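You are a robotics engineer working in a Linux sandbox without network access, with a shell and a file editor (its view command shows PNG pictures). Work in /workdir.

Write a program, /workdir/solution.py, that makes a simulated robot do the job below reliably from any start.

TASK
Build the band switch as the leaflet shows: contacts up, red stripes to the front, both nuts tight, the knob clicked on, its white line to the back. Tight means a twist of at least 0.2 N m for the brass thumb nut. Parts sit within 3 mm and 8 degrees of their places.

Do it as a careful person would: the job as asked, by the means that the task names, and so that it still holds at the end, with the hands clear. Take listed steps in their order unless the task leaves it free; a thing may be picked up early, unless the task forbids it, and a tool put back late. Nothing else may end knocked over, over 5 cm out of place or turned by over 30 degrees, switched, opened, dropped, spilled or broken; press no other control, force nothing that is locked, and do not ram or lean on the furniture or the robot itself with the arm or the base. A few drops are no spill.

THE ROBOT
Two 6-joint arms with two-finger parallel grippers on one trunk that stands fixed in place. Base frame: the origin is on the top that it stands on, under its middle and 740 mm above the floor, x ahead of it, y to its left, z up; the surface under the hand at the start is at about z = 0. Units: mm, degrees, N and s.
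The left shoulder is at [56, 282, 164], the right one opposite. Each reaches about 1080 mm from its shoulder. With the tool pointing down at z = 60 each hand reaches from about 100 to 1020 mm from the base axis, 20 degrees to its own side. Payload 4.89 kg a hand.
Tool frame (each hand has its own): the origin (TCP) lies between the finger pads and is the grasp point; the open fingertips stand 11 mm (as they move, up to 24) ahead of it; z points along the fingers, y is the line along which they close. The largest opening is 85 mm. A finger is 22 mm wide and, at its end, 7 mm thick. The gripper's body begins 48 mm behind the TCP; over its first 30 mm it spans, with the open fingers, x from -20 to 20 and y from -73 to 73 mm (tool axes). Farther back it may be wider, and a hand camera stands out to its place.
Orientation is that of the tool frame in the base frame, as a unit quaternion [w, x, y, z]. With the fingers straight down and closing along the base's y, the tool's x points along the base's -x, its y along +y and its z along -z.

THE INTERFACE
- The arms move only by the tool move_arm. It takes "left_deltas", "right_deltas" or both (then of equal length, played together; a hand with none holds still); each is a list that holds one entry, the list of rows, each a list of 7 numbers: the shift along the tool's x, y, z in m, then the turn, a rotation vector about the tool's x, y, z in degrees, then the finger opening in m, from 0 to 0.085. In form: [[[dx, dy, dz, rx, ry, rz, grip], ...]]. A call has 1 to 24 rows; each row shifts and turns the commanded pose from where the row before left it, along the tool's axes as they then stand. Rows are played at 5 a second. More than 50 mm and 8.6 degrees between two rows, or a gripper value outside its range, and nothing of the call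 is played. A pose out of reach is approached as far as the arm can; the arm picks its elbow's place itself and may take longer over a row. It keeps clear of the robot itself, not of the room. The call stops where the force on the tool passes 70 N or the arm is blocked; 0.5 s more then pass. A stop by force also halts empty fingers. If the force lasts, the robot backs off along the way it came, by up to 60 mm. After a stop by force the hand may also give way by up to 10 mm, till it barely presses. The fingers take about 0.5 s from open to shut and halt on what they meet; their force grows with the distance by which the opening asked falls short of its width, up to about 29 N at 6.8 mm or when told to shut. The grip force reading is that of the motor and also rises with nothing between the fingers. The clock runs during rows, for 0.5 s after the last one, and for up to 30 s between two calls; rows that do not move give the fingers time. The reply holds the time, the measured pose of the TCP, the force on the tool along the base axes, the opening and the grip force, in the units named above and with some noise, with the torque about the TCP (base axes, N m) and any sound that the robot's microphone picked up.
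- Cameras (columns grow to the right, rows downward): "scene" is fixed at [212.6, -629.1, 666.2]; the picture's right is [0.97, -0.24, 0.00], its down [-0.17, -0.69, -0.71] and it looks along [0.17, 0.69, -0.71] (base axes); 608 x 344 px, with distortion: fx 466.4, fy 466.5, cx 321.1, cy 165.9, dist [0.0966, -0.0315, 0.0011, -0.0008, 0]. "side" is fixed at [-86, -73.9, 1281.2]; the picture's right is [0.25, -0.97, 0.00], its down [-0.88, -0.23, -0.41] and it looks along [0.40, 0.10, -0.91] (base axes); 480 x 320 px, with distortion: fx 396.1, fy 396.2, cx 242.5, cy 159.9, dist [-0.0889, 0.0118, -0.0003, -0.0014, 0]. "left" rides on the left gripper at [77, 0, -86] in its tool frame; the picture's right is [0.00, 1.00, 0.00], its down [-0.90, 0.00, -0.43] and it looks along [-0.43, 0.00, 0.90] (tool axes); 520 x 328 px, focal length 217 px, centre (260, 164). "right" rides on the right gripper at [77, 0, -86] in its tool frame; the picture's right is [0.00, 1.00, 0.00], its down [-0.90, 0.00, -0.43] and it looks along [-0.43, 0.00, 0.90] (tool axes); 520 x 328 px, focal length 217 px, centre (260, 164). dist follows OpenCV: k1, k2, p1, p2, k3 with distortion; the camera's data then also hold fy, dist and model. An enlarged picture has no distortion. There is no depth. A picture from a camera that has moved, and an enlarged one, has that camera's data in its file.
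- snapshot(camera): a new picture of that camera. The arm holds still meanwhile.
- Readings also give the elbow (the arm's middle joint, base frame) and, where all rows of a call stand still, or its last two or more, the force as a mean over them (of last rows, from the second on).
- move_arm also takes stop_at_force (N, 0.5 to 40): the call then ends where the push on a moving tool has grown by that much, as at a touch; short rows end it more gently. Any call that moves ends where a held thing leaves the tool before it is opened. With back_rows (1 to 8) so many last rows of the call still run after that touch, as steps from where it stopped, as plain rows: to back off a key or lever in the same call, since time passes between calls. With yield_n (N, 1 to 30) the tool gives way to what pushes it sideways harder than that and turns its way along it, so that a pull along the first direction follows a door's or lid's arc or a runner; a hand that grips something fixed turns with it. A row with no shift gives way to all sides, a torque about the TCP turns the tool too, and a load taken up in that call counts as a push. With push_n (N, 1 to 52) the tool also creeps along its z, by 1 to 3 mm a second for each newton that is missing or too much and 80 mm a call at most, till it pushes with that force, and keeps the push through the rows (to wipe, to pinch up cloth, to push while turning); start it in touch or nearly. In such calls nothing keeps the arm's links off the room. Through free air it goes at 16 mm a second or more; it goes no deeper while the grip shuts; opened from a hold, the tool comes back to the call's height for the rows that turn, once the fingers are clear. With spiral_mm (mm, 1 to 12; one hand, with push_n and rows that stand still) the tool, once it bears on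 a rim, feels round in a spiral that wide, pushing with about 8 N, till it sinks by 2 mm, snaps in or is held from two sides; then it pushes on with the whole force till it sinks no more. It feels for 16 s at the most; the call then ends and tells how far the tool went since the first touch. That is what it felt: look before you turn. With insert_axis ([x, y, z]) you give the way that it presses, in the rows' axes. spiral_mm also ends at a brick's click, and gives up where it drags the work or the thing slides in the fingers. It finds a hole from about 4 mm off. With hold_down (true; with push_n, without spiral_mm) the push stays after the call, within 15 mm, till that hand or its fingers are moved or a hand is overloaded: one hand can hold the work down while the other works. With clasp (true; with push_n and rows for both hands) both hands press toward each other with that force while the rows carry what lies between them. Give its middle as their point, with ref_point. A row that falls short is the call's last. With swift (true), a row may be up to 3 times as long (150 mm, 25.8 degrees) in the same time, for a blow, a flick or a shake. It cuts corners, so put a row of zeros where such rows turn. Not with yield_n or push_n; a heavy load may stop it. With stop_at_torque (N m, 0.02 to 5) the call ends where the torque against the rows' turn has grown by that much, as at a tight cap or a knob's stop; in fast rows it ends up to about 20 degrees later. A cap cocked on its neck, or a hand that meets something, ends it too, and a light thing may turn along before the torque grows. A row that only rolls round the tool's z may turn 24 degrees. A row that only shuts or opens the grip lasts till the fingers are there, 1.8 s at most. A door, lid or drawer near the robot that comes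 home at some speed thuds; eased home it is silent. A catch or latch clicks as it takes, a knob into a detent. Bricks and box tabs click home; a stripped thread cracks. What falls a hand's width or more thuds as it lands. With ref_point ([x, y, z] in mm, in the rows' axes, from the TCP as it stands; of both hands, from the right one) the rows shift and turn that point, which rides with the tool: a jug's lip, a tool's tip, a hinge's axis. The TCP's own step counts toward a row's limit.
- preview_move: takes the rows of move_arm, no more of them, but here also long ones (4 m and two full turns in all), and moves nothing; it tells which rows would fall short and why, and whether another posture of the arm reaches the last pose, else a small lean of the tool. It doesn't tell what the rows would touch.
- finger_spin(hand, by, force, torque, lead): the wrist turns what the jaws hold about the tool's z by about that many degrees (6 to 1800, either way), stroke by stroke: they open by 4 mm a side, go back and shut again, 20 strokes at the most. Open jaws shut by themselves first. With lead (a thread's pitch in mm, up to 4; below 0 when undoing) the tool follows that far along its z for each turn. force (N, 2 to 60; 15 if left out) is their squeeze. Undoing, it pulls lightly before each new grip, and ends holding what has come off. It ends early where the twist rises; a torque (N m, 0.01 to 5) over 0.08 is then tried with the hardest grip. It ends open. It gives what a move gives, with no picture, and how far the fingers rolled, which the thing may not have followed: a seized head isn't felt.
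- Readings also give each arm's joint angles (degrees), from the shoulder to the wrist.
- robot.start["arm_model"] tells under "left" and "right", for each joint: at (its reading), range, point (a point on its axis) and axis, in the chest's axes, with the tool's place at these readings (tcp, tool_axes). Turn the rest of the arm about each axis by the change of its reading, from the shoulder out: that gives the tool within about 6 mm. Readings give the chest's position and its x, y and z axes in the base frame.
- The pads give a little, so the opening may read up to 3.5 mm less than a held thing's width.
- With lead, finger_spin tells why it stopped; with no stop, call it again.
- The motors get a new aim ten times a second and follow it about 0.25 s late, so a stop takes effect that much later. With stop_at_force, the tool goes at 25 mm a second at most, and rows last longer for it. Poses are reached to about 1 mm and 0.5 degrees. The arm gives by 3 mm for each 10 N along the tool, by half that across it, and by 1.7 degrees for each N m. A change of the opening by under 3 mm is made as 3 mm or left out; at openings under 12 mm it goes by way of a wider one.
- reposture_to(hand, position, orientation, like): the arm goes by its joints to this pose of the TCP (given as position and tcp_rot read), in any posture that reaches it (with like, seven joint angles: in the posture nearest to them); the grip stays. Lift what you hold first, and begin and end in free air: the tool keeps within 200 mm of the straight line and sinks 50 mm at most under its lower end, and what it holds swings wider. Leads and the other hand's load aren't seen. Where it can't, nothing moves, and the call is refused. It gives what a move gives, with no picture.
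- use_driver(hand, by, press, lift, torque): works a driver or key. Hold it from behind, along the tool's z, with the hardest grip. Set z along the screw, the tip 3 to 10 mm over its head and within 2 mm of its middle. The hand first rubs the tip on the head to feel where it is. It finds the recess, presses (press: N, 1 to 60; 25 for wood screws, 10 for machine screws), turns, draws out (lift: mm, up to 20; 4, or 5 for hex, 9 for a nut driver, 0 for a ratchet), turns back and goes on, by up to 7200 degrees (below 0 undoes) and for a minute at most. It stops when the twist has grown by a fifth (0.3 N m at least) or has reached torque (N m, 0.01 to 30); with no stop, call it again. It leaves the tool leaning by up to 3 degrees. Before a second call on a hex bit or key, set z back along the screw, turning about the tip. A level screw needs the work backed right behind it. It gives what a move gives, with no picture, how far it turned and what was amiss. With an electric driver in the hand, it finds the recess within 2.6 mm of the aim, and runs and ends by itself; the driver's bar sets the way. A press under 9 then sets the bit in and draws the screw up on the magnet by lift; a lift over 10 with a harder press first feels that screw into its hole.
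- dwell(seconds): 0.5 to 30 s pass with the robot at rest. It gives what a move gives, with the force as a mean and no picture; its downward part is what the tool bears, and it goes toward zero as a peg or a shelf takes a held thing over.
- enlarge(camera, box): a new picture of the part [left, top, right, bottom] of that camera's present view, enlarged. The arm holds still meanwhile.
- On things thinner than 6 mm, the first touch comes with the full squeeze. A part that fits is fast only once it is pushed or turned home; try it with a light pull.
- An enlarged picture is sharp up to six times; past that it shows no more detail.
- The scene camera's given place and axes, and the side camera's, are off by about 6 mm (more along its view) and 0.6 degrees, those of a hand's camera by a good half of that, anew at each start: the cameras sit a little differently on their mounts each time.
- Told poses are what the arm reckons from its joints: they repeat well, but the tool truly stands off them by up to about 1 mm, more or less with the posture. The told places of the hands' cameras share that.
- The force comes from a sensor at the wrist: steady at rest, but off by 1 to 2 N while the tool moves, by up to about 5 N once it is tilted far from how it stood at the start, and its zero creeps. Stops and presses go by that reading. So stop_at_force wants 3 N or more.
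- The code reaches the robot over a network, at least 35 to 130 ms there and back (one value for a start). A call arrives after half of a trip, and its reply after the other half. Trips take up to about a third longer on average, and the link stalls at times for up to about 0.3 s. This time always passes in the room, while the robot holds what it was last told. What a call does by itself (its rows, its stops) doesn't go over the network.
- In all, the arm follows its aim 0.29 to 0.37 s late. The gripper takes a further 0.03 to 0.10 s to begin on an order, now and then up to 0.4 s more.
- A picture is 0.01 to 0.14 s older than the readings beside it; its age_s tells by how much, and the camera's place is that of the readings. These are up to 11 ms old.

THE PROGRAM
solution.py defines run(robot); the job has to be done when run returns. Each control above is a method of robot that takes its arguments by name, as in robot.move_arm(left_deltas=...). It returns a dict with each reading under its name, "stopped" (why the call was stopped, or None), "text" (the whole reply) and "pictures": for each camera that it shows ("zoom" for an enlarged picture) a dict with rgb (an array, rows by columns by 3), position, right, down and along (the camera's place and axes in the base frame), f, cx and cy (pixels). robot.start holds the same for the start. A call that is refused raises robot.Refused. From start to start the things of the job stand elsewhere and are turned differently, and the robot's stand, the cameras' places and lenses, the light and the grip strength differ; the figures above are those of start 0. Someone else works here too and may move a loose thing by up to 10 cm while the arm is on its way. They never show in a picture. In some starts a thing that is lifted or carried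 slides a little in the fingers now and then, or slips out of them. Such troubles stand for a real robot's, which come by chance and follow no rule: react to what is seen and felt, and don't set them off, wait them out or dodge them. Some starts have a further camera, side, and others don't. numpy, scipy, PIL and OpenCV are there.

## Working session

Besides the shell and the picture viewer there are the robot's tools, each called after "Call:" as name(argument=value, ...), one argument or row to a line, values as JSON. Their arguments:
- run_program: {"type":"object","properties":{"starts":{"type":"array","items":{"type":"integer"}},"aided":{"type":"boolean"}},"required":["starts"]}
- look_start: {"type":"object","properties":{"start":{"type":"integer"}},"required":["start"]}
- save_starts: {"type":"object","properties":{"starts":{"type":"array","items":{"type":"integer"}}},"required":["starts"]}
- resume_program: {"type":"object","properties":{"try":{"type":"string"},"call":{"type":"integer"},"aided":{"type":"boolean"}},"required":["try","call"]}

Start 0 reads:
time: 0.0
left_position: [645.8, 266.8, 290.4]
left_tcp_rot: [0.0, 0.0, 1.0, 0.0]
left_contact_force: [0.0, 0.0, 0.0]
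left_ft_torque: [0.0, 0.0, 0.0]
left_finger_gap: 85.3
left_gripper_force: 0.1
left_joint angles: [1.9, 13.8, 0.0, 82.7, 96.5, 90.0, 1.8]
left_elbow: [161.3, 410.1, 577.1]
right_position: [522.0, -205.7, 276.2]
right_tcp_rot: [0.0, 0.0, 1.0, 0.0]
right_contact_force: [0.0, 0.0, 0.0]
right_ft_torque: [0.0, 0.0, 0.0]
right_finger_gap: 85.3
right_gripper_force: 0.1
right_joint angles: [9.6, 0.8, 0.0, 99.6, 100.4, 90.0, 9.7]
right_elbow: [64.9, -412.0, 589.1]
chest position: [-0.1, -0.0, 164.0]
chest axes: [[1.0, 0.0, 0.0], [0.0, 1.0, 0.0], [0.0, 0.0, 1.0]]
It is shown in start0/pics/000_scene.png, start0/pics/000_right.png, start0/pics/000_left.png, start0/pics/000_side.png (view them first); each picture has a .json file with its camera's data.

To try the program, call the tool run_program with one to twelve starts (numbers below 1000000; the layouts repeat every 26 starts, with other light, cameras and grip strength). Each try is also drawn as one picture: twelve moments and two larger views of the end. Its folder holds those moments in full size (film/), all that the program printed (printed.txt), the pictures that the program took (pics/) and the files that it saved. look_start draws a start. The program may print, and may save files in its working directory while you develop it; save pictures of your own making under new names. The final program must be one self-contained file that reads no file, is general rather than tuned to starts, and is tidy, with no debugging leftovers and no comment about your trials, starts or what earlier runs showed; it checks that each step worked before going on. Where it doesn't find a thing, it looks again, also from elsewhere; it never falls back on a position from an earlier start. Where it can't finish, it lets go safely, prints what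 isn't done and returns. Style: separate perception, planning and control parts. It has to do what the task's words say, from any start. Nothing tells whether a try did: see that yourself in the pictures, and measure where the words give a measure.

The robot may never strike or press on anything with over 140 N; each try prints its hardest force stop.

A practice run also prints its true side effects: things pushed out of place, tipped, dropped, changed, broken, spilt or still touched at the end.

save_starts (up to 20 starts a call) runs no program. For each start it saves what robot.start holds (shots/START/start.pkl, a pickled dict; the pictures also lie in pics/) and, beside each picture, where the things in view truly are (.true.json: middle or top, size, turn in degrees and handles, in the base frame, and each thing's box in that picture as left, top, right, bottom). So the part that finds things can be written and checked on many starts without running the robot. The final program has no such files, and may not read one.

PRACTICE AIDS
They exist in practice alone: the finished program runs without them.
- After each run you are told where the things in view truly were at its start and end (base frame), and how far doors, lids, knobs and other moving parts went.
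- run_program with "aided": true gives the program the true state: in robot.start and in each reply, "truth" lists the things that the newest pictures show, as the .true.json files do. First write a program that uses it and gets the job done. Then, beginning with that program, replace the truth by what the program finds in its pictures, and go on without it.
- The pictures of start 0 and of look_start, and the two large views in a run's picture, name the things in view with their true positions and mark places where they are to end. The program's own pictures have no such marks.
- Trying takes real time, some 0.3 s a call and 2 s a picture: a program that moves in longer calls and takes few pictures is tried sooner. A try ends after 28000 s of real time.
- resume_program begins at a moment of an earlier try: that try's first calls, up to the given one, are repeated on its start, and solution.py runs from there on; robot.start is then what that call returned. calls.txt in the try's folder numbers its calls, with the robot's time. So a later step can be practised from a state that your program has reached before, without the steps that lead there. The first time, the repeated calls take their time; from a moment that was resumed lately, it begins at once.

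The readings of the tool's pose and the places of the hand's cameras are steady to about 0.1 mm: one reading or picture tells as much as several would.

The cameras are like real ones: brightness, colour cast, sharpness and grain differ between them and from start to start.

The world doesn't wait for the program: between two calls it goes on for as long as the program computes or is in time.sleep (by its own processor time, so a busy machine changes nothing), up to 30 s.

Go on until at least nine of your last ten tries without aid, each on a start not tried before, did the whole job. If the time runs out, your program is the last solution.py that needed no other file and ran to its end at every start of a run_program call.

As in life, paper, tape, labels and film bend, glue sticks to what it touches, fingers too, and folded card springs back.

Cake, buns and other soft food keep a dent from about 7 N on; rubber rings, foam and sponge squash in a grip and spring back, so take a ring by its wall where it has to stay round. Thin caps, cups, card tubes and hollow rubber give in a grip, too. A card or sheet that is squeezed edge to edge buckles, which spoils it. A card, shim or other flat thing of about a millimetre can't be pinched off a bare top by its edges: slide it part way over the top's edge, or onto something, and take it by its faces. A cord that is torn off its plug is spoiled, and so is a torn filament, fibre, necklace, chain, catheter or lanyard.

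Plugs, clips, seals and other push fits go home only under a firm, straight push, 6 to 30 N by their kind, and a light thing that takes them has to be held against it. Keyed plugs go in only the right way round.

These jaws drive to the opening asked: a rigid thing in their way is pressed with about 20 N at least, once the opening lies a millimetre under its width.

```bash
cd /workdir; ls -laR . | head -50; for f in start0/pics/*.json; do echo $f; cat $f; echo; done; nproc; free -g; python3 -c "import cv2, scipy, numpy; print(cv2.__version__, scipy.__version__, numpy.__version__)"
```

```text
.:
total 16
drwxr-xr-x  4 agent agent 4096 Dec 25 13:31 .
drwxr-xr-x 22 root  root  4096 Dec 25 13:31 ..
drwxr-xr-x  2 agent agent 4096 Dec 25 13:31 pics
drwxr-xr-x  3 agent agent 4096 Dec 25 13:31 start0

./pics:
total 8
drwxr-xr-x 2 agent agent 4096 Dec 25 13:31 .
drwxr-xr-x 4 agent agent 4096 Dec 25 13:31 ..

./start0:
total 12
drwxr-xr-x 3 agent agent 4096 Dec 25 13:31 .
drwxr-xr-x 4 agent agent 4096 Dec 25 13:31 ..
drwxr-xr-x 2 agent agent 4096 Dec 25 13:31 pics

./start0/pics:
total 1056
drwxr-xr-x 2 agent agent   4096 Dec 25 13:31 .
drwxr-xr-x 3 agent agent   4096 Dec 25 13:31 ..
-rw-r--r-- 1 agent agent    189 Jan  1  1970 000_left.json
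-rw-r--r-- 1 agent agent 220698 Jan  1  1970 000_left.png
-rw-r--r-- 1 agent agent    191 Jan  1  1970 000_right.json
-rw-r--r-- 1 agent agent 252757 Jan  1  1970 000_right.png
-rw-r--r-- 1 agent agent    274 Jan  1  1970 000_scene.json
-rw-r--r-- 1 agent agent 334984 Jan  1  1970 000_scene.png
-rw-r--r-- 1 agent agent    274 Jan  1  1970 000_side.json
-rw-r--r-- 1 agent agent 244057 Jan  1  1970 000_side.png
start0/pics/000_left.json
{"position": [568.7, 266.5, 376.0], "right": [0.001, 1.0, -0.0007], "down": [0.9028, -0.0006, 0.43], "along": [0.43, -0.0012, -0.9028], "f": 217.4, "cx": 260.0, "cy": 164.0, "age_s": 0.074}
start0/pics/000_right.json
{"position": [446.6, -205.2, 362.3], "right": [0.0008, 1.0, 0.0], "down": [0.9025, -0.0007, 0.4308], "along": [0.4308, -0.0003, -0.9025], "f": 217.4, "cx": 260.0, "cy": 164.0, "age_s": 0.071}
start0/pics/000_scene.json
{"position": [212.6, -629.1, 666.2], "right": [0.972, -0.2351, 0.0], "down": [-0.1664, -0.6879, -0.7065], "along": [0.1661, 0.6867, -0.7077], "f": 466.4, "cx": 321.1, "cy": 165.9, "fy": 466.5, "dist": [0.0966, -0.0315, 0.0011, -0.0008, 0], "model": "radial", "age_s": 0.096}
start0/pics/000_side.json
{"position": [-86.0, -73.9, 1281.2], "right": [0.2532, -0.9674, 0.0], "down": [-0.8826, -0.231, -0.4094], "along": [0.396, 0.1036, -0.9124], "f": 396.1, "cx": 242.5, "cy": 159.9, "fy": 396.2, "dist": [-0.0889, 0.0118, -0.0003, -0.0014, 0], "model": "radial", "age_s": 0.085}
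2
               total        used        free      shared  buff/cache   available
Mem:               3           0           3           0           0           3
Swap:              0           0           0
4.12.0 1.16.1 2.3.5
```

View /workdir/start0/pics/000_scene.png

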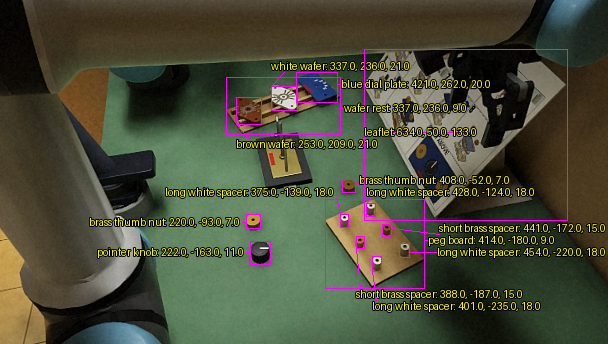

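View /workdir/start0/pics/000_right.png

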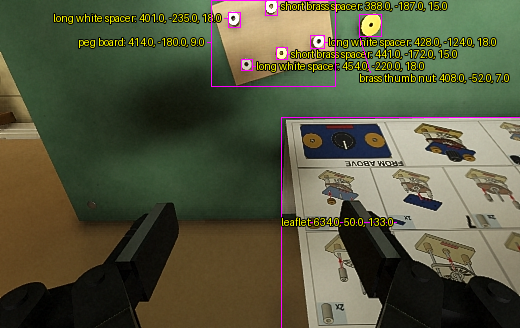

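View /workdir/start0/pics/000_left.png

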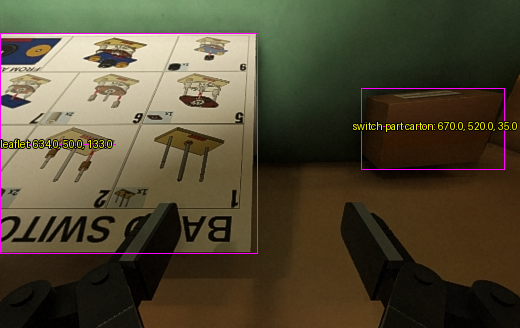

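View /workdir/start0/pics/000_side.png

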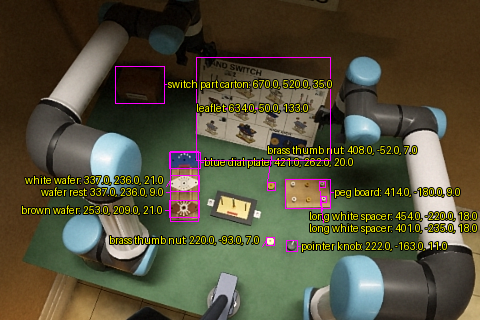

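Call:
save_starts(
  starts=[0,1,2,3,4,5,6,7,8,9,10,11,12],
)

```text
shots/0: start.pkl, pics/000_scene.true.json, pics/000_right.true.json, pics/000_left.true.json, pics/000_side.true.json
shots/1: start.pkl, pics/000_scene.true.json, pics/000_right.true.json, pics/000_left.true.json, pics/000_side.true.json
shots/2: start.pkl, pics/000_scene.true.json, pics/000_right.true.json, pics/000_left.true.json, pics/000_side.true.json
shots/3: start.pkl, pics/000_scene.true.json, pics/000_right.true.json, pics/000_left.true.json, pics/000_side.true.json
shots/4: start.pkl, pics/000_scene.true.json, pics/000_right.true.json, pics/000_left.true.json, pics/000_side.true.json
shots/5: start.pkl, pics/000_scene.true.json, pics/000_right.true.json, pics/000_left.true.json, pics/000_side.true.json
shots/6: start.pkl, pics/000_scene.true.json, pics/000_right.true.json, pics/000_left.true.json, pics/000_side.true.json
shots/7: start.pkl, pics/000_scene.true.json, pics/000_right.true.json, pics/000_left.true.json, pics/000_side.true.json
shots/8: start.pkl, pics/000_scene.true.json, pics/000_right.true.json, pics/000_left.true.json, pics/000_side.true.json
shots/9: start.pkl, pics/000_scene.true.json, pics/000_right.true.json, pics/000_left.true.json, pics/000_side.true.json
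shots/10: start.pkl, pics/000_scene.true.json, pics/000_right.true.json, pics/000_left.true.json, pics/000_side.true.json
shots/11: start.pkl, pics/000_scene.true.json, pics/000_right.true.json, pics/000_left.true.json, pics/000_side.true.json
shots/12: start.pkl, pics/000_scene.true.json, pics/000_right.true.json, pics/000_left.true.json, pics/000_side.true.json
```

Call:
look_start(
  start=1,
)

```text
time: 0.0
left_position: [685.6, 330.8, 274.0]
left_tcp_rot: [0.0, 0.0, 1.0, -0.001]
left_contact_force: [0.0, 0.0, 0.0]
left_ft_torque: [0.0, 0.0, 0.0]
left_finger_gap: 85.2
left_gripper_force: 0.0
left_joint angles: [-4.2, 17.7, 0.0, 80.1, 97.8, 89.9, -4.1]
left_elbow: [189.0, 422.0, 569.0]
right_position: [506.3, -241.8, 264.2]
right_tcp_rot: [0.0, 0.0, 1.0, 0.0]
right_contact_force: [0.0, 0.0, 0.0]
right_ft_torque: [0.0, 0.0, 0.0]
right_finger_gap: 85.2
right_gripper_force: 0.1
right_joint angles: [5.6, -3.0, 0.0, 105.1, 102.1, 90.0, 5.5]
right_elbow: [37.0, -414.8, 588.0]
chest position: [0.1, -0.2, 164.0]
chest axes: [[1.0, 0.0, 0.0], [0.0, 1.0, 0.0], [0.0, 0.0, 1.0]]
pictures: runs/002_start1/pics/000_scene.png, runs/002_start1/pics/000_right.png, runs/002_start1/pics/000_left.png, runs/002_start1/pics/000_side.png
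```

Call:
save_starts(
  starts=[13,14,15,16,17,18,19,20,21,22,23,24,25],
)

```text
shots/13: start.pkl, pics/000_scene.true.json, pics/000_right.true.json, pics/000_left.true.json, pics/000_side.true.json
shots/14: start.pkl, pics/000_scene.true.json, pics/000_right.true.json, pics/000_left.true.json, pics/000_side.true.json
shots/15: start.pkl, pics/000_scene.true.json, pics/000_right.true.json, pics/000_left.true.json, pics/000_side.true.json
shots/16: start.pkl, pics/000_scene.true.json, pics/000_right.true.json, pics/000_left.true.json, pics/000_side.true.json
shots/17: start.pkl, pics/000_scene.true.json, pics/000_right.true.json, pics/000_left.true.json, pics/000_side.true.json
shots/18: start.pkl, pics/000_scene.true.json, pics/000_right.true.json, pics/000_left.true.json, pics/000_side.true.json
shots/19: start.pkl, pics/000_scene.true.json, pics/000_right.true.json, pics/000_left.true.json, pics/000_side.true.json
shots/20: start.pkl, pics/000_scene.true.json, pics/000_right.true.json, pics/000_left.true.json, pics/000_side.true.json
shots/21: start.pkl, pics/000_scene.true.json, pics/000_right.true.json, pics/000_left.true.json, pics/000_side.true.json
shots/22: start.pkl, pics/000_scene.true.json, pics/000_right.true.json, pics/000_left.true.json, pics/000_side.true.json
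shots/23: start.pkl, pics/000_scene.true.json, pics/000_right.true.json, pics/000_left.true.json, pics/000_side.true.json
shots/24: start.pkl, pics/000_scene.true.json, pics/000_right.true.json, pics/000_left.true.json, pics/000_side.true.json
shots/25: start.pkl, pics/000_scene.true.json, pics/000_right.true.json, pics/000_left.true.json, pics/000_side.true.json
```

```bash
cd /workdir; ls shots/0 shots/0/pics; cat shots/0/pics/000_scene.true.json; echo; python3 -c "
import pickle
d=pickle.load(open('shots/0/start.pkl','rb'))
for k,v in d.items():
    if k=='pictures':
        for c,p in v.items(): print(c,{a:(b if a!='rgb' else b.shape) for a,b in p.items()})
    else: print(k,repr(v))
"
```

```text
shots/0:
pics
start.pkl

shots/0/pics:
000_left.json
000_left.png
000_left.true.json
000_right.json
000_right.png
000_right.true.json
000_scene.json
000_scene.png
000_scene.true.json
000_side.json
000_side.png
000_side.true.json
{"time_s": 0.0, "things": [{"name": "white wafer", "centre": [337.0, 236.0, 21.0], "size": [100.0, 56.0, 5.0], "yaw": -72.0, "tilt": 0, "foot_top_z": [18.0, 23.0], "box": [271, 86, 297, 110]}, {"name": "brown wafer", "centre": [253.0, 209.0, 21.0], "size": [100.0, 56.0, 5.0], "yaw": -72.0, "tilt": 0, "foot_top_z": [18.0, 23.0], "box": [236, 97, 261, 124]}, {"name": "blue dial plate", "centre": [421.0, 262.0, 20.0], "size": [106.0, 56.0, 3.0], "yaw": -72.0, "tilt": 0, "foot_top_z": [18.0, 21.0], "box": [296, 72, 337, 102]}, {"name": "long white spacer", "centre": [428.0, -124.0, 18.0], "size": [14.0, 14.0, 20.0], "yaw": -74.0, "tilt": 0, "foot_top_z": [8.0, 28.0], "box": [366, 203, 375, 216]}, {"name": "short brass spacer", "centre": [441.0, -172.0, 15.0], "size": [14.0, 14.0, 14.0], "yaw": -74.0, "tilt": 0, "foot_top_z": [8.0, 22.0], "box": [382,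 224, 391, 236]}, {"name": "long white spacer", "centre": [454.0, -220.0, 18.0], "size": [14.0, 14.0, 20.0], "yaw": -74.0, "tilt": 0, "foot_top_z": [8.0, 28.0], "box": [399, 243, 409, 257]}, {"name": "long white spacer", "centre": [375.0, -139.0, 18.0], "size": [14.0, 14.0, 20.0], "yaw": -74.0, "tilt": 0, "foot_top_z": [8.0, 28.0], "box": [340, 214, 348, 227]}, {"name": "short brass spacer", "centre": [388.0, -187.0, 15.0], "size": [14.0, 14.0, 14.0], "yaw": -74.0, "tilt": 0, "foot_top_z": [8.0, 22.0], "box": [356, 236, 364, 248]}, {"name": "long white spacer", "centre": [401.0, -235.0, 18.0], "size": [14.0, 14.0, 20.0], "yaw": -74.0, "tilt": 0, "foot_top_z": [8.0, 28.0], "box": [372, 256, 381, 271]}, {"name": "brass thumb nut", "centre": [408.0, -52.0, 7.0], "size": [26.0, 26.0, 13.0], "yaw": -73.0, "tilt": 0, "foot_top_z": [0.0, 13.0], "box": [342, 179, 355, 192]}, {"name": "brass thumb nut", "centre": [220.0, -93.0, 7.0], "size": [26.0, 26.0, 13.0], "yaw": -88.0, "tilt": 0, "foot_top_z": [0.0, 13.0], "box": [246, 214, 260, 228]}, {"name": "pointer knob", "centre": [222.0, -163.0, 11.0], "size": [30.0, 30.0, 22.0], "yaw": -104.0, "tilt": 0, "foot_top_z": [0.0, 22.0], "box": [250, 241, 270, 264]}, {"name": "peg board", "centre": [414.0, -180.0, 9.0], "size": [150.0, 104.0, 17.0], "yaw": -74.0, "tilt": 0, "foot_top_z": [0.0, 17.0], "box": [325, 199, 424, 288]}, {"name": "leaflet", "centre": [634.0, 50.0, 133.0], "size": [420.0, 193.0, 265.0], "yaw": -90.0, "tilt": 0, "foot_top_z": [0.0, 265.0], "box": [364, 49, 567, 220]}, {"name": "switch part carton", "centre": [670.0, 520.0, 35.0], "size": [150.0, 100.0, 70.0], "yaw": -85.0, "tilt": 0, "foot_top_z": [0.0, 70.0]}, {"name": "wafer rest", "centre": [337.0, 236.0, 9.0], "size": [90.0, 250.0, 18.0], "yaw": -72.0, "tilt": 0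, "foot_top_z": [0.0, 18.0], "box": [226, 77, 340, 134]}]}
stopped None
text 'time: 0.0\nleft_position: [645.8, 266.8, 290.4]\nleft_tcp_rot: [0.0, 0.0, 1.0, 0.0]\nleft_contact_force: [0.0, 0.0, 0.0]\nleft_ft_torque: [0.0, 0.0, 0.0]\nleft_finger_gap: 85.3\nleft_gripper_force: 0.1\nleft_joint angles: [1.9, 13.8, 0.0, 82.7, 96.5, 90.0, 1.8]\nleft_elbow: [161.3, 410.1, 577.1]\nright_position: [522.0, -205.7, 276.2]\nright_tcp_rot: [0.0, 0.0, 1.0, 0.0]\nright_contact_force: [0.0, 0.0, 0.0]\nright_ft_torque: [0.0, 0.0, 0.0]\nright_finger_gap: 85.3\nright_gripper_force: 0.1\nright_joint angles: [9.6, 0.8, 0.0, 99.6, 100.4, 90.0, 9.7]\nright_elbow: [64.9, -412.0, 589.1]\nchest position: [-0.1, -0.0, 164.0]\nchest axes: [[1.0, 0.0, 0.0], [0.0, 1.0, 0.0], [0.0, 0.0, 1.0]]'
time 0.0
left_position [645.8, 266.8, 290.4]
left_tcp_rot [0.0, 0.0, 1.0, 0.0]
left_contact_force [0.0, 0.0, 0.0]
left_ft_torque [0.0, 0.0, 0.0]
left_finger_gap 85.3
left_gripper_force 0.1
left_joint angles [1.9, 13.8, 0.0, 82.7, 96.5, 90.0, 1.8]
left_elbow [161.3, 410.1, 577.1]
right_position [522.0, -205.7, 276.2]
right_tcp_rot [0.0, 0.0, 1.0, 0.0]
right_contact_force [0.0, 0.0, 0.0]
right_ft_torque [0.0, 0.0, 0.0]
right_finger_gap 85.3
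right_gripper_force 0.1
right_joint angles [9.6, 0.8, 0.0, 99.6, 100.4, 90.0, 9.7]
right_elbow [64.9, -412.0, 589.1]
chest position [-0.1, -0.0, 164.0]
chest axes [[1.0, 0.0, 0.0], [0.0, 1.0, 0.0], [0.0, 0.0, 1.0]]
scene {'position': array([ 212.6, -629.1,  666.2]), 'right': array([ 0.972 , -0.2351,  0.    ]), 'down': array([-0.1664, -0.6879, -0.7065]), 'along': array([ 0.1661,  0.6867, -0.7077]), 'f': 466.4, 'cx': 321.1, 'cy': 165.9, 'fy': 466.5, 'dist': array([ 0.0966, -0.0315,  0.0011, -0.0008,  0.    ]), 'model': 'radial', 'age_s': 0.096, 'rgb': (344, 608, 3)}
right {'position': array([ 446.6, -205.2,  362.3]), 'right': array([8.e-04, 1.e+00, 0.e+00]), 'down': array([ 9.025e-01, -7.000e-04,  4.308e-01]), 'along': array([ 4.308e-01, -3.000e-04, -9.025e-01]), 'f': 217.4, 'cx': 260.0, 'cy': 164.0, 'age_s': 0.071, 'rgb': (328, 520, 3)}
left {'position': array([568.7, 266.5, 376. ]), 'right': array([ 1.e-03,  1.e+00, -7.e-04]), 'down': array([ 9.028e-01, -6.000e-04,  4.300e-01]), 'along': array([ 0.43  , -0.0012, -0.9028]), 'f': 217.4, 'cx': 260.0, 'cy': 164.0, 'age_s': 0.074, 'rgb': (328, 520, 3)}
side {'position': array([ -86. ,  -73.9, 1281.2]), 'right': array([ 0.2532, -0.9674,  0.    ]), 'down': array([-0.8826, -0.231 , -0.4094]), 'along': array([ 0.396 ,  0.1036, -0.9124]), 'f': 396.1, 'cx': 242.5, 'cy': 159.9, 'fy': 396.2, 'dist': array([-0.0889,  0.0118, -0.0003, -0.0014,  0.    ]), 'model': 'radial', 'age_s': 0.085, 'rgb': (320, 480, 3)}
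arm_model {'left': {'at': [1.86, 13.78, 0.0, 82.73, 96.48, 89.99, 1.83], 'range': [[-170.0, 170.0], [-95.0, 112.0], [0.0, 0.0], [2.0, 164.0], [-66.0, 273.0], [-170.0, 170.0], [-175.0, 175.0]], 'point': [[60.0, 420.0, 0.0], [55.5, 282.1, 0.0], [55.5, 282.1, 0.0], [161.0, 409.7, 412.8], [550.2, 397.1, 368.3], [546.1, 270.1, 368.3], [646.0, 266.9, 268.3]], 'axis': [[0.0, 0.0, -1.0], [0.0325, 0.9995, 0.0], [0.0, 0.0, 0.0], [0.0325, 0.9995, 0.0], [-0.0325, -0.9995, 0.0], [0.9995, -0.0325, -0.0005], [0.0005, 0.0002, 1.0]], 'slides': [False, False, False, False, False, False, False], 'tcp': [645.9, 266.9, 126.2], 'tool_axes': [[-1.0, 0.0005, 0.0005], [0.0005, 1.0, -0.0002], [-0.0005, -0.0002, -1.0]]}, 'right': {'at': [9.63, 0.79, 0.0, 99.62, 100.44, 89.98, 9.66], 'range': [[-170.0, 170.0], [-95.0, 112.0], [0.0, 0.0], [2.0, 164.0], [-66.0, 273.0], [-170.0, 170.0], [-175.0, 175.0]], 'point': [[60.0, -420.0, 0.0], [36.9, -283.9, 0.0], [36.9, -283.9, 0.0], [64.6, -412.1, 425.0], [444.7, -347.6, 354.2], [423.4, -222.4, 354.2], [522.1, -205.6, 254.2]], 'axis': [[0.0, 0.0, 1.0], [-0.1673, 0.9859, 0.0], [0.0, 0.0, 0.0], [-0.1673, 0.9859, 0.0], [0.1673, -0.9859, 0.0], [-0.9859, -0.1673, -0.0006], [0.0005, 0.0004, -1.0]], 'slides': [False, False, False, False, False, False, False], 'tcp': [522.1, -205.6, 112.2], 'tool_axes': [[-1.0, 0.0005, -0.0005], [0.0005, 1.0, 0.0004], [0.0005, 0.0004, -1.0]]}}
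```

View /workdir/runs/002_start1/pics/000_scene.png

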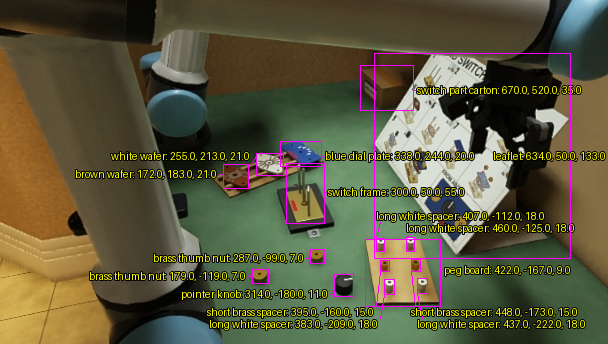

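```bash
cd /workdir; cat > tab.py <<'E'
import json,glob,pickle,os
for s in range(26):
    th={}
    for f in glob.glob(f'shots/{s}/pics/*.true.json'):
        for t in json.load(open(f))['things']:
            th[(t['name'],tuple(t['centre']))]=t
    d=pickle.load(open(f'shots/{s}/start.pkl','rb'))
    print('==',s,list(d['pictures']),d['left_position'],d['right_position'],d['chest position'], d['pictures']['scene']['position'])
    for (n,c),t in sorted(th.items()):
        if 'spacer' in n: continue
        print('   ',n,c,t['yaw'], t['size'] if s<1 or n=='switch frame' else '', {k:v for k,v in t.items() if k not in('name','centre','size','yaw','tilt','foot_top_z','box')} or '')
E
python3 tab.py
```

```text
== 0 ['scene', 'right', 'left', 'side'] [645.8, 266.8, 290.4] [522.0, -205.7, 276.2] [-0.1, -0.0, 164.0] [ 212.6 -629.1  666.2]
    blue dial plate (421.0, 262.0, 20.0) -72.0 [106.0, 56.0, 3.0] 
    brass thumb nut (220.0, -93.0, 7.0) -88.0 [26.0, 26.0, 13.0] 
    brass thumb nut (408.0, -52.0, 7.0) -73.0 [26.0, 26.0, 13.0] 
    brown wafer (253.0, 209.0, 21.0) -72.0 [100.0, 56.0, 5.0] 
    leaflet (634.0, 50.0, 133.0) -90.0 [420.0, 193.0, 265.0] 
    peg board (414.0, -180.0, 9.0) -74.0 [150.0, 104.0, 17.0] 
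    pointer knob (222.0, -163.0, 11.0) -104.0 [30.0, 30.0, 22.0] 
    switch part carton (670.0, 520.0, 35.0) -85.0 [150.0, 100.0, 70.0] 
    wafer rest (337.0, 236.0, 9.0) -72.0 [90.0, 250.0, 18.0] 
    white wafer (337.0, 236.0, 21.0) -72.0 [100.0, 56.0, 5.0] 
== 1 ['scene', 'right', 'left', 'side'] [685.6, 330.8, 274.0] [506.3, -241.8, 264.2] [0.1, -0.2, 164.0] [ 127.5 -710.7  618.9]
    blue dial plate (338.0, 244.0, 20.0) -70.0  
    brass thumb nut (179.0, -119.0, 7.0) -94.0  
    brass thumb nut (287.0, -99.0, 7.0) -108.0  
    brown wafer (172.0, 183.0, 21.0) -70.0  
    leaflet (634.0, 50.0, 133.0) -90.0  
    peg board (422.0, -167.0, 9.0) -104.0  
    pointer knob (314.0, -180.0, 11.0) -94.0  
    switch frame (300.0, 50.0, 55.0) -90.0 [104.0, 58.0, 97.0] 
    switch part carton (670.0, 520.0, 35.0) -85.0  
    white wafer (255.0, 213.0, 21.0) -70.0  
== 2 ['scene', 'right', 'left', 'side'] [600.2, 317.3, 283.5] [608.1, -142.4, 301.8] [0.0, 0.1, 164.0] [ 318.2 -638.3  659.5]
    blue dial plate (416.0, 255.0, 20.0) -104.0  
    brass thumb nut (212.0, -166.0, 7.0) -96.0  
    brass thumb nut (275.0, -70.0, 7.0) -94.0  
    brown wafer (244.0, 296.0, 21.0) -104.0  
    leaflet (634.0, 50.0, 133.0) -90.0  
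    peg board (434.0, -114.0, 9.0) -73.0  
    pointer knob (292.0, -220.0, 11.0) -78.0  
    switch part carton (670.0, 520.0, 35.0) -85.0  
    wafer rest (330.0, 276.0, 9.0) -104.0  
    white wafer (330.0, 276.0, 21.0) -104.0  
== 3 ['scene', 'right', 'left', 'side'] [483.4, 284.9, 289.3] [529.8, -184.4, 314.2] [-0.1, 0.1, 164.0] [  22.7 -659.6  585.4]
    blue dial plate (344.0, 196.0, 20.0) -109.0  
    brass thumb nut (205.0, -6.0, 7.0) -54.0  
    brass thumb nut (252.0, -154.0, 7.0) -105.0  
    brown wafer (177.0, 254.0, 21.0) -109.0  
    leaflet (623.0, 3.0, 133.0) -90.0  
    peg board (411.0, -139.0, 9.0) -88.0  
    pointer knob (319.0, -244.0, 11.0) -111.0  
    switch part carton (670.0, 520.0, 35.0) -85.0  
    wafer rest (260.0, 225.0, 9.0) -109.0  
    white wafer (260.0, 225.0, 21.0) -109.0  
== 4 ['scene', 'right', 'left', 'side'] [555.5, 247.8, 258.2] [668.6, -318.6, 257.5] [-0.2, -0.1, 163.9] [-103.8  -14.7  832.7]
    blue dial plate (371.0, 275.0, 20.0) -97.0  
    brass thumb nut (218.0, -65.0, 7.0) -113.0  
    brass thumb nut (421.0, -87.0, 7.0) -123.0  
    brown wafer (196.0, 295.0, 21.0) -97.0  
    leaflet (623.0, 8.0, 133.0) -90.0  
    peg board (410.0, -203.0, 9.0) -81.0  
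    pointer knob (279.0, -187.0, 11.0) -81.0  
    switch part carton (670.0, 520.0, 35.0) -85.0  
    wafer rest (283.0, 285.0, 9.0) -97.0  
    white wafer (283.0, 285.0, 21.0) -97.0  
== 5 ['scene', 'right', 'left', 'side'] [539.6, 152.9, 330.3] [612.5, -316.7, 262.6] [-0.1, 0.1, 164.1] [  40.4 -829.7  432.3]
    blue dial plate (382.0, 289.0, 20.0) -80.0  
    brass thumb nut (214.0, -109.0, 7.0) -90.0  
    brass thumb nut (281.0, -82.0, 7.0) -99.0  
    brown wafer (209.0, 257.0, 21.0) -80.0  
    leaflet (629.0, 41.0, 133.0) -89.0  
    peg board (435.0, -195.0, 9.0) -115.0  
    pointer knob (301.0, -160.0, 11.0) -94.0  
    switch frame (300.0, 50.0, 55.0) -90.0 [104.0, 58.0, 97.0] 
    wafer rest (295.0, 273.0, 9.0) -80.0  
    white wafer (295.0, 273.0, 21.0) -80.0  
== 6 ['scene', 'right', 'left', 'side'] [518.6, 213.3, 319.9] [615.8, -296.7, 259.2] [-0.1, 0.1, 164.1] [ 304.9 -497.2  897.9]
    blue dial plate (383.0, 256.0, 20.0) -123.0  
    brass thumb nut (233.0, -71.0, 7.0) -73.0  
    brass thumb nut (318.0, -85.0, 7.0) -96.0  
    brown wafer (235.0, 351.0, 21.0) -123.0  
    leaflet (628.0, 50.0, 133.0) -90.0  
    peg board (420.0, -149.0, 9.0) -101.0  
    pointer knob (248.0, -171.0, 11.0) -54.0  
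    switch frame (300.0, 50.0, 55.0) -90.0 [104.0, 58.0, 97.0] 
    wafer rest (309.0, 304.0, 9.0) -123.0  
    white wafer (309.0, 304.0, 21.0) -123.0  
== 7 ['scene', 'right', 'left', 'side'] [607.1, 327.9, 341.3] [523.5, -201.7, 328.3] [0.1, 0.1, 164.1] [ 119.3 -782.7  447.3]
    blue dial plate (337.0, 239.0, 20.0) -104.0  
    brass thumb nut (203.0, -24.0, 7.0) -118.0  
    brass thumb nut (265.0, -106.0, 7.0) -120.0  
    brown wafer (166.0, 283.0, 21.0) -104.0  
    leaflet (624.0, 52.0, 133.0) -90.0  
    peg board (395.0, -163.0, 9.0) -91.0  
    pointer knob (284.0, -169.0, 11.0) -98.0  
    switch part carton (670.0, 520.0, 35.0) -85.0  
    white wafer (251.0, 261.0, 21.0) -104.0  
== 8 ['scene', 'right', 'left', 'side'] [570.3, 267.0, 272.1] [534.1, -171.4, 306.7] [0.0, 0.1, 164.0] [ 289.5 -642.1  685.4]
    blue dial plate (408.0, 278.0, 20.0) -79.0  
    brass thumb nut (184.0, 2.0, 7.0) -101.0  
    brass thumb nut (316.0, -163.0, 7.0) -85.0  
    brown wafer (235.0, 244.0, 21.0) -79.0  
    leaflet (625.0, 67.0, 133.0) -90.0  
    peg board (410.0, -112.0, 9.0) -88.0  
    pointer knob (251.0, -241.0, 11.0) -80.0  
    switch part carton (670.0, 520.0, 35.0) -85.0  
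    wafer rest (322.0, 261.0, 9.0) -79.0  
    white wafer (322.0, 261.0, 21.0) -79.0  
== 9 ['scene', 'right', 'left', 'side'] [530.5, 183.1, 244.5] [537.0, -162.2, 315.8] [0.1, 0.2, 164.0] [ 208.4 -581.9  676.4]
    blue dial plate (377.0, 314.0, 20.0) -69.0  
    brass thumb nut (250.0, -126.0, 7.0) -70.0  
    brass thumb nut (257.0, -61.0, 7.0) -92.0  
    brown wafer (212.0, 251.0, 21.0) -69.0  
    leaflet (627.0, 2.0, 133.0) -92.0  
    peg board (406.0, -140.0, 9.0) -93.0  
    pointer knob (186.0, -115.0, 11.0) -73.0  
    switch frame (300.0, 50.0, 55.0) -90.0 [104.0, 58.0, 97.0] 
    wafer rest (294.0, 283.0, 9.0) -69.0  
    white wafer (294.0, 283.0, 21.0) -69.0  
== 10 ['scene', 'right', 'left', 'side'] [544.7, 135.1, 305.4] [681.2, -402.2, 261.4] [-0.2, 0.2, 164.0] [ 287.  -185.4 1115.3]
    blue dial plate (330.0, 243.0, 20.0) -68.0  
    brass thumb nut (249.0, -108.0, 7.0) -127.0  
    brass thumb nut (281.0, -189.0, 7.0) -67.0  
    brown wafer (166.0, 178.0, 21.0) -68.0  
    leaflet (634.0, 0.0, 133.0) -90.0  
    peg board (423.0, -156.0, 9.0) -74.0  
    pointer knob (281.0, -249.0, 11.0) -75.0  
    switch frame (300.0, 0.0, 55.0) -90.0 [104.0, 58.0, 97.0] 
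    wafer rest (248.0, 211.0, 9.0) -68.0  
    white wafer (248.0, 211.0, 21.0) -68.0  
== 11 ['scene', 'right', 'left', 'side'] [589.0, 304.3, 267.3] [584.9, -172.3, 246.6] [-0.1, -0.1, 163.9] [ 522.  -799.1  995.1]
    blue dial plate (342.0, 299.0, 20.0) -69.0  
    brass thumb nut (279.0, -117.0, 7.0) -101.0  
    brass thumb nut (389.0, -16.0, 7.0) -55.0  
    brown wafer (177.0, 236.0, 21.0) -69.0  
    leaflet (634.0, 50.0, 133.0) -90.0  
    peg board (430.0, -176.0, 9.0) -121.0  
    pointer knob (306.0, -248.0, 11.0) -109.0  
    switch part carton (670.0, 520.0, 35.0) -85.0  
    wafer rest (260.0, 268.0, 9.0) -69.0  
    white wafer (260.0, 268.0, 21.0) -69.0  
== 12 ['scene', 'right', 'left', 'side'] [531.0, 181.2, 253.1] [522.5, -297.8, 313.0] [0.1, 0.1, 164.0] [ 165.  -825.   460.2]
    blue dial plate (336.0, 217.0, 20.0) -108.0  
    brass thumb nut (192.0, -96.0, 7.0) -85.0  
    brass thumb nut (301.0, -101.0, 7.0) -77.0  
    brown wafer (169.0, 272.0, 21.0) -108.0  
    leaflet (629.0, 116.0, 133.0) -91.0  
    peg board (423.0, -202.0, 9.0) -62.0  
    pointer knob (304.0, -231.0, 11.0) -126.0  
    switch frame (300.0, 50.0, 55.0) -90.0 [104.0, 58.0, 97.0] 
    wafer rest (252.0, 244.0, 9.0) -108.0  
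    white wafer (252.0, 244.0, 21.0) -108.0  
== 13 ['scene', 'right', 'left', 'side'] [608.1, 294.4, 318.6] [554.4, -255.9, 351.7] [0.1, 0.1, 164.0] [ 143.6 -680.7  714.8]
    blue dial plate (435.0, 255.0, 20.0) -76.0  
    brass thumb nut (183.0, -43.0, 7.0) -68.0  
    brass thumb nut (234.0, -122.0, 7.0) -86.0  
    brown wafer (264.0, 213.0, 21.0) -76.0  
    leaflet (634.0, 50.0, 133.0) -90.0  
    peg board (453.0, -122.0, 9.0) -89.0  
    pointer knob (205.0, -215.0, 11.0) -76.0  
    switch part carton (670.0, 520.0, 35.0) -85.0  
    wafer rest (350.0, 234.0, 9.0) -76.0  
    white wafer (350.0, 234.0, 21.0) -76.0  
== 14 ['scene', 'right', 'left', 'side'] [537.8, 158.7, 288.5] [663.8, -388.3, 266.5] [0.1, 0.1, 164.0] [ 415.1 -813.   730.7]
    blue dial plate (354.0, 237.0, 20.0) -84.0  
    brass thumb nut (192.0, -69.0, 7.0) -53.0  
    brass thumb nut (291.0, -135.0, 7.0) -121.0  
    brown wafer (179.0, 219.0, 21.0) -84.0  
    leaflet (627.0, 52.0, 133.0) -91.0  
    peg board (426.0, -197.0, 9.0) -84.0  
    pointer knob (265.0, -247.0, 11.0) -94.0  
    switch frame (300.0, 50.0, 55.0) -90.0 [104.0, 58.0, 97.0] 
    wafer rest (267.0, 228.0, 9.0) -84.0  
    white wafer (267.0, 228.0, 21.0) -84.0  
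== 15 ['scene', 'right', 'left', 'side'] [582.4, 218.3, 265.1] [646.6, -282.4, 261.0] [0.1, 0.1, 164.0] [ -22.6  -22.1 1021.2]
    blue dial plate (342.0, 281.0, 20.0) -102.0  
    brass thumb nut (297.0, -89.0, 7.0) -61.0  
    brass thumb nut (393.0, -36.0, 7.0) -94.0  
    brown wafer (170.0, 317.0, 21.0) -102.0  
    leaflet (626.0, 42.0, 133.0) -89.0  
    peg board (419.0, -165.0, 9.0) -84.0  
    pointer knob (258.0, -193.0, 11.0) -101.0  
    switch frame (300.0, 50.0, 55.0) -90.0 [104.0, 58.0, 97.0] 
    switch part carton (670.0, 520.0, 35.0) -85.0  
    white wafer (256.0, 299.0, 21.0) -102.0  
== 16 ['scene', 'right', 'left', 'side'] [648.6, 300.4, 306.0] [577.5, -270.6, 348.0] [-0.1, 0.0, 163.9] [ 176.7 -705.4  730.5]
    blue dial plate (364.0, 233.0, 20.0) -95.0  
    brass thumb nut (181.0, -41.0, 7.0) -57.0  
    brass thumb nut (197.0, -101.0, 7.0) -90.0  
    brown wafer (189.0, 249.0, 21.0) -95.0  
    leaflet (634.0, 50.0, 133.0) -90.0  
    peg board (466.0, -123.0, 9.0) -88.0  
    pointer knob (225.0, -151.0, 11.0) -67.0  
    switch part carton (670.0, 520.0, 35.0) -85.0  
    white wafer (277.0, 241.0, 21.0) -95.0  
== 17 ['scene', 'right', 'left', 'side'] [575.7, 306.9, 291.1] [522.2, -206.0, 250.4] [-0.0, -0.0, 164.0] [ 175.5 -608.8  653.9]
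    blue dial plate (407.0, 272.0, 20.0) -98.0  
    brass thumb nut (297.0, -133.0, 7.0) -120.0  
    brass thumb nut (430.0, 24.0, 7.0) -94.0  
    brown wafer (233.0, 298.0, 21.0) -98.0  
    leaflet (624.0, 59.0, 133.0) -90.0  
    peg board (417.0, -137.0, 9.0) -94.0  
    pointer knob (314.0, -224.0, 11.0) -104.0  
    switch part carton (670.0, 520.0, 35.0) -85.0  
    wafer rest (320.0, 285.0, 9.0) -98.0  
    white wafer (320.0, 285.0, 21.0) -98.0  
== 18 ['scene', 'right', 'left', 'side'] [608.6, 222.5, 315.6] [507.0, -239.7, 290.1] [-0.0, -0.0, 163.9] [ 381.6 -109.1  982.7]
    blue dial plate (409.0, 273.0, 20.0) -84.0  
    brass thumb nut (274.0, -98.0, 7.0) -74.0  
    brass thumb nut (388.0, -24.0, 7.0) -122.0  
    brown wafer (234.0, 256.0, 21.0) -84.0  
    leaflet (634.0, 50.0, 133.0) -90.0  
    peg board (449.0, -179.0, 9.0) -106.0  
    pointer knob (278.0, -233.0, 11.0) -126.0  
    switch part carton (670.0, 520.0, 35.0) -85.0  
    wafer rest (321.0, 265.0, 9.0) -84.0  
    white wafer (321.0, 265.0, 21.0) -84.0  
== 19 ['scene', 'right', 'left', 'side'] [635.5, 308.2, 305.7] [576.9, -226.4, 346.0] [0.1, -0.0, 163.9] [ 417.3 -645.1  763.7]
    blue dial plate (361.0, 239.0, 20.0) -69.0  
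    brass thumb nut (318.0, -181.0, 7.0) -98.0  
    brass thumb nut (433.0, -13.0, 7.0) -55.0  
    brown wafer (196.0, 176.0, 21.0) -69.0  
    leaflet (634.0, 0.0, 133.0) -90.0  
    peg board (416.0, -126.0, 9.0) -97.0  
    pointer knob (393.0, -255.0, 11.0) -53.0  
    switch part carton (670.0, 470.0, 35.0) -85.0  
    white wafer (279.0, 207.0, 21.0) -69.0  
== 20 ['scene', 'right', 'left', 'side'] [607.5, 255.3, 297.5] [521.8, -204.0, 297.4] [-0.0, 0.1, 164.0] [ 307.6 -628.2  588.1]
    blue dial plate (377.0, 331.0, 20.0) -60.0  
    brass thumb nut (312.0, -137.0, 7.0) -80.0  
    brass thumb nut (423.0, 42.0, 7.0) -92.0  
    brown wafer (225.0, 243.0, 21.0) -60.0  
    leaflet (629.0, 52.0, 133.0) -90.0  
    peg board (431.0, -172.0, 9.0) -70.0  
    pointer knob (251.0, -131.0, 11.0) -97.0  
    switch part carton (670.0, 520.0, 35.0) -85.0  
    wafer rest (301.0, 287.0, 9.0) -60.0  
    white wafer (301.0, 287.0, 21.0) -60.0  
== 21 ['scene', 'right', 'left', 'side'] [636.4, 356.6, 285.8] [512.6, -227.6, 319.2] [0.0, 0.0, 164.1] [ 109.2 -698.   614.2]
    blue dial plate (448.0, 224.0, 20.0) -112.0  
    brass thumb nut (251.0, -121.0, 7.0) -108.0  
    brass thumb nut (300.0, -103.0, 7.0) -82.0  
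    brown wafer (284.0, 289.0, 21.0) -112.0  
    leaflet (625.0, 52.0, 133.0) -89.0  
    peg board (428.0, -127.0, 9.0) -98.0  
    pointer knob (194.0, -223.0, 11.0) -56.0  
    switch part carton (670.0, 520.0, 35.0) -85.0  
    wafer rest (366.0, 256.0, 9.0) -112.0  
    white wafer (366.0, 256.0, 21.0) -112.0  
== 22 ['scene', 'right', 'left', 'side'] [665.2, 426.4, 283.7] [550.7, -109.3, 269.2] [-0.1, 0.0, 163.8] [ 588.  -676.7  537.5]
    blue dial plate (393.0, 312.0, 20.0) -87.0  
    brass thumb nut (198.0, -140.0, 7.0) -100.0  
    brass thumb nut (387.0, 24.0, 7.0) -80.0  
    brown wafer (218.0, 304.0, 21.0) -87.0  
    leaflet (629.0, 50.0, 133.0) -90.0  
    peg board (414.0, -143.0, 9.0) -92.0  
    pointer knob (204.0, -83.0, 11.0) -81.0  
    switch frame (300.0, 50.0, 55.0) -90.0 [104.0, 58.0, 97.0] 
    switch part carton (670.0, 520.0, 35.0) -85.0  
    white wafer (306.0, 308.0, 21.0) -87.0  
== 23 ['scene', 'right', 'left', 'side'] [657.5, 312.2, 278.0] [527.5, -192.5, 308.1] [0.1, -0.1, 164.0] [  614.5 -1132.2   463. ]
    blue dial plate (356.0, 281.0, 20.0) -68.0  
    brass thumb nut (210.0, -36.0, 7.0) -57.0  
    brass thumb nut (218.0, 36.0, 7.0) -79.0  
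    brown wafer (192.0, 216.0, 21.0) -68.0  
    leaflet (626.0, 40.0, 133.0) -90.0  
    peg board (419.0, -194.0, 9.0) -72.0  
    pointer knob (232.0, -154.0, 11.0) -97.0  
    switch frame (300.0, 50.0, 55.0) -90.0 [104.0, 58.0, 97.0] 
    switch part carton (670.0, 520.0, 35.0) -85.0  
    white wafer (274.0, 248.0, 21.0) -68.0  
== 24 ['scene', 'right', 'left', 'side'] [638.8, 269.2, 270.6] [555.8, -242.0, 295.6] [0.0, 0.2, 164.0] [  78.3 -735.9  388.7]
    blue dial plate (374.0, 237.0, 20.0) -111.0  
    brass thumb nut (181.0, -97.0, 7.0) -118.0  
    brass thumb nut (240.0, -129.0, 7.0) -65.0  
    brown wafer (210.0, 301.0, 21.0) -111.0  
    leaflet (625.0, 38.0, 133.0) -91.0  
    peg board (404.0, -157.0, 9.0) -93.0  
    pointer knob (242.0, -242.0, 11.0) -92.0  
    switch part carton (670.0, 520.0, 35.0) -85.0  
    wafer rest (292.0, 269.0, 9.0) -111.0  
    white wafer (292.0, 269.0, 21.0) -111.0  
== 25 ['scene', 'right', 'left', 'side'] [519.8, 209.9, 321.1] [517.9, -215.6, 336.7] [-0.0, -0.1, 164.1] [ 280.2 -638.3  670.8]
    blue dial plate (407.0, 317.0, 20.0) -77.0  
    brass thumb nut (240.0, -138.0, 7.0) -90.0  
    brass thumb nut (266.0, -89.0, 7.0) -54.0  
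    brown wafer (236.0, 277.0, 21.0) -77.0  
    leaflet (627.0, 74.0, 133.0) -90.0  
    peg board (418.0, -202.0, 9.0) -112.0  
    pointer knob (296.0, -196.0, 11.0) -56.0  
    switch frame (300.0, 50.0, 55.0) -90.0 [104.0, 58.0, 97.0] 
    wafer rest (322.0, 297.0, 9.0) -77.0  
    white wafer (322.0, 297.0, 21.0) -77.0  
```

```bash
cd /workdir; mkdir -p dev; cat > dev/lib0.py <<'E'
import numpy as np, cv2, pickle
from scipy.spatial.transform import Rotation as Rot

def quat_R(q): return Rot.from_quat([q[1],q[2],q[3],q[0]]).as_matrix()
DOWN=np.diag([-1.,1.,-1.])
def Rz(a): return Rot.from_euler('z',a,degrees=True).as_matrix()
def Ry(a): return Rot.from_euler('y',a,degrees=True).as_matrix()
def Rx(a): return Rot.from_euler('x',a,degrees=True).as_matrix()
class Arm:
    def __init__(s,robot,side):
        s.r=robot; s.side=side; s.last=robot.start
        s.p=np.array(robot.start[side+'_position'],float); s.R=quat_R(robot.start[side+'_tcp_rot']); s.g=min(85.,robot.start[side+'_finger_gap'])
    def rows(s,p,R,g,step=45.,ang=8.):
        p=np.array(p,float)
        rv=Rot.from_matrix(s.R.T@R).as_rotvec(degrees=True)
        n=int(max(1,np.ceil(np.linalg.norm(p-s.p)/step),np.ceil(np.linalg.norm(rv)/ang)))
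        out=[];dp=(p-s.p)/n;dR=Rot.from_rotvec(rv/n,degrees=True).as_matrix()
        for i in range(n):
            out.append(list(s.R.T@dp/1000)+list(rv/n)+[g/1000]); s.R=s.R@dR
        s.p=p;s.R=R;s.g=g
        return out
    def go(s,p=None,R=None,g=None,step=45.,ang=8.,hold=0,**kw):
        rows=s.rows(s.p if p is None else p,s.R if R is None else R,s.g if g is None else g,step,ang)
        rows+=[[0]*6+[s.g/1000]]*hold
        for i in range(0,len(rows),24):
            s.last=s.r.move_arm(**{s.side+'_deltas':[rows[i:i+24]]},**kw)
        return s.last
E
cat > dev/e1.py <<'E'
def run(robot):
    L=Arm(robot,'left');Rr=Arm(robot,'right')
    r=L.go([330,330,300]); print(r['text']); print(r.keys(), list(r['pictures']))
    r=Rr.go([400,-100,300]); print(r['text'])
    r=Rr.go([440,50,250],Ry(-35)@DOWN); print(r['text'])
    r=robot.snapshot(camera='right'); print(r['text'])
    for box in ([110,20,410,210],[110,20,260,115],[260,20,410,115],[110,115,260,210],[260,115,410,210]):
        r=robot.enlarge(camera='right',box=box); print(r['text'], r['pictures']['zoom']['rgb'].shape)
    r=Rr.go([330,50,200],DOWN); print(r['text'])
    r=robot.enlarge(camera='right',box=[180,20,340,160])
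    r=L.go([350,260,130]); print(r['text'])
    r=robot.enlarge(camera='left',box=[150,20,370,200])
E
cat dev/lib0.py dev/e1.py > solution.py
```

```text
(no output)
```

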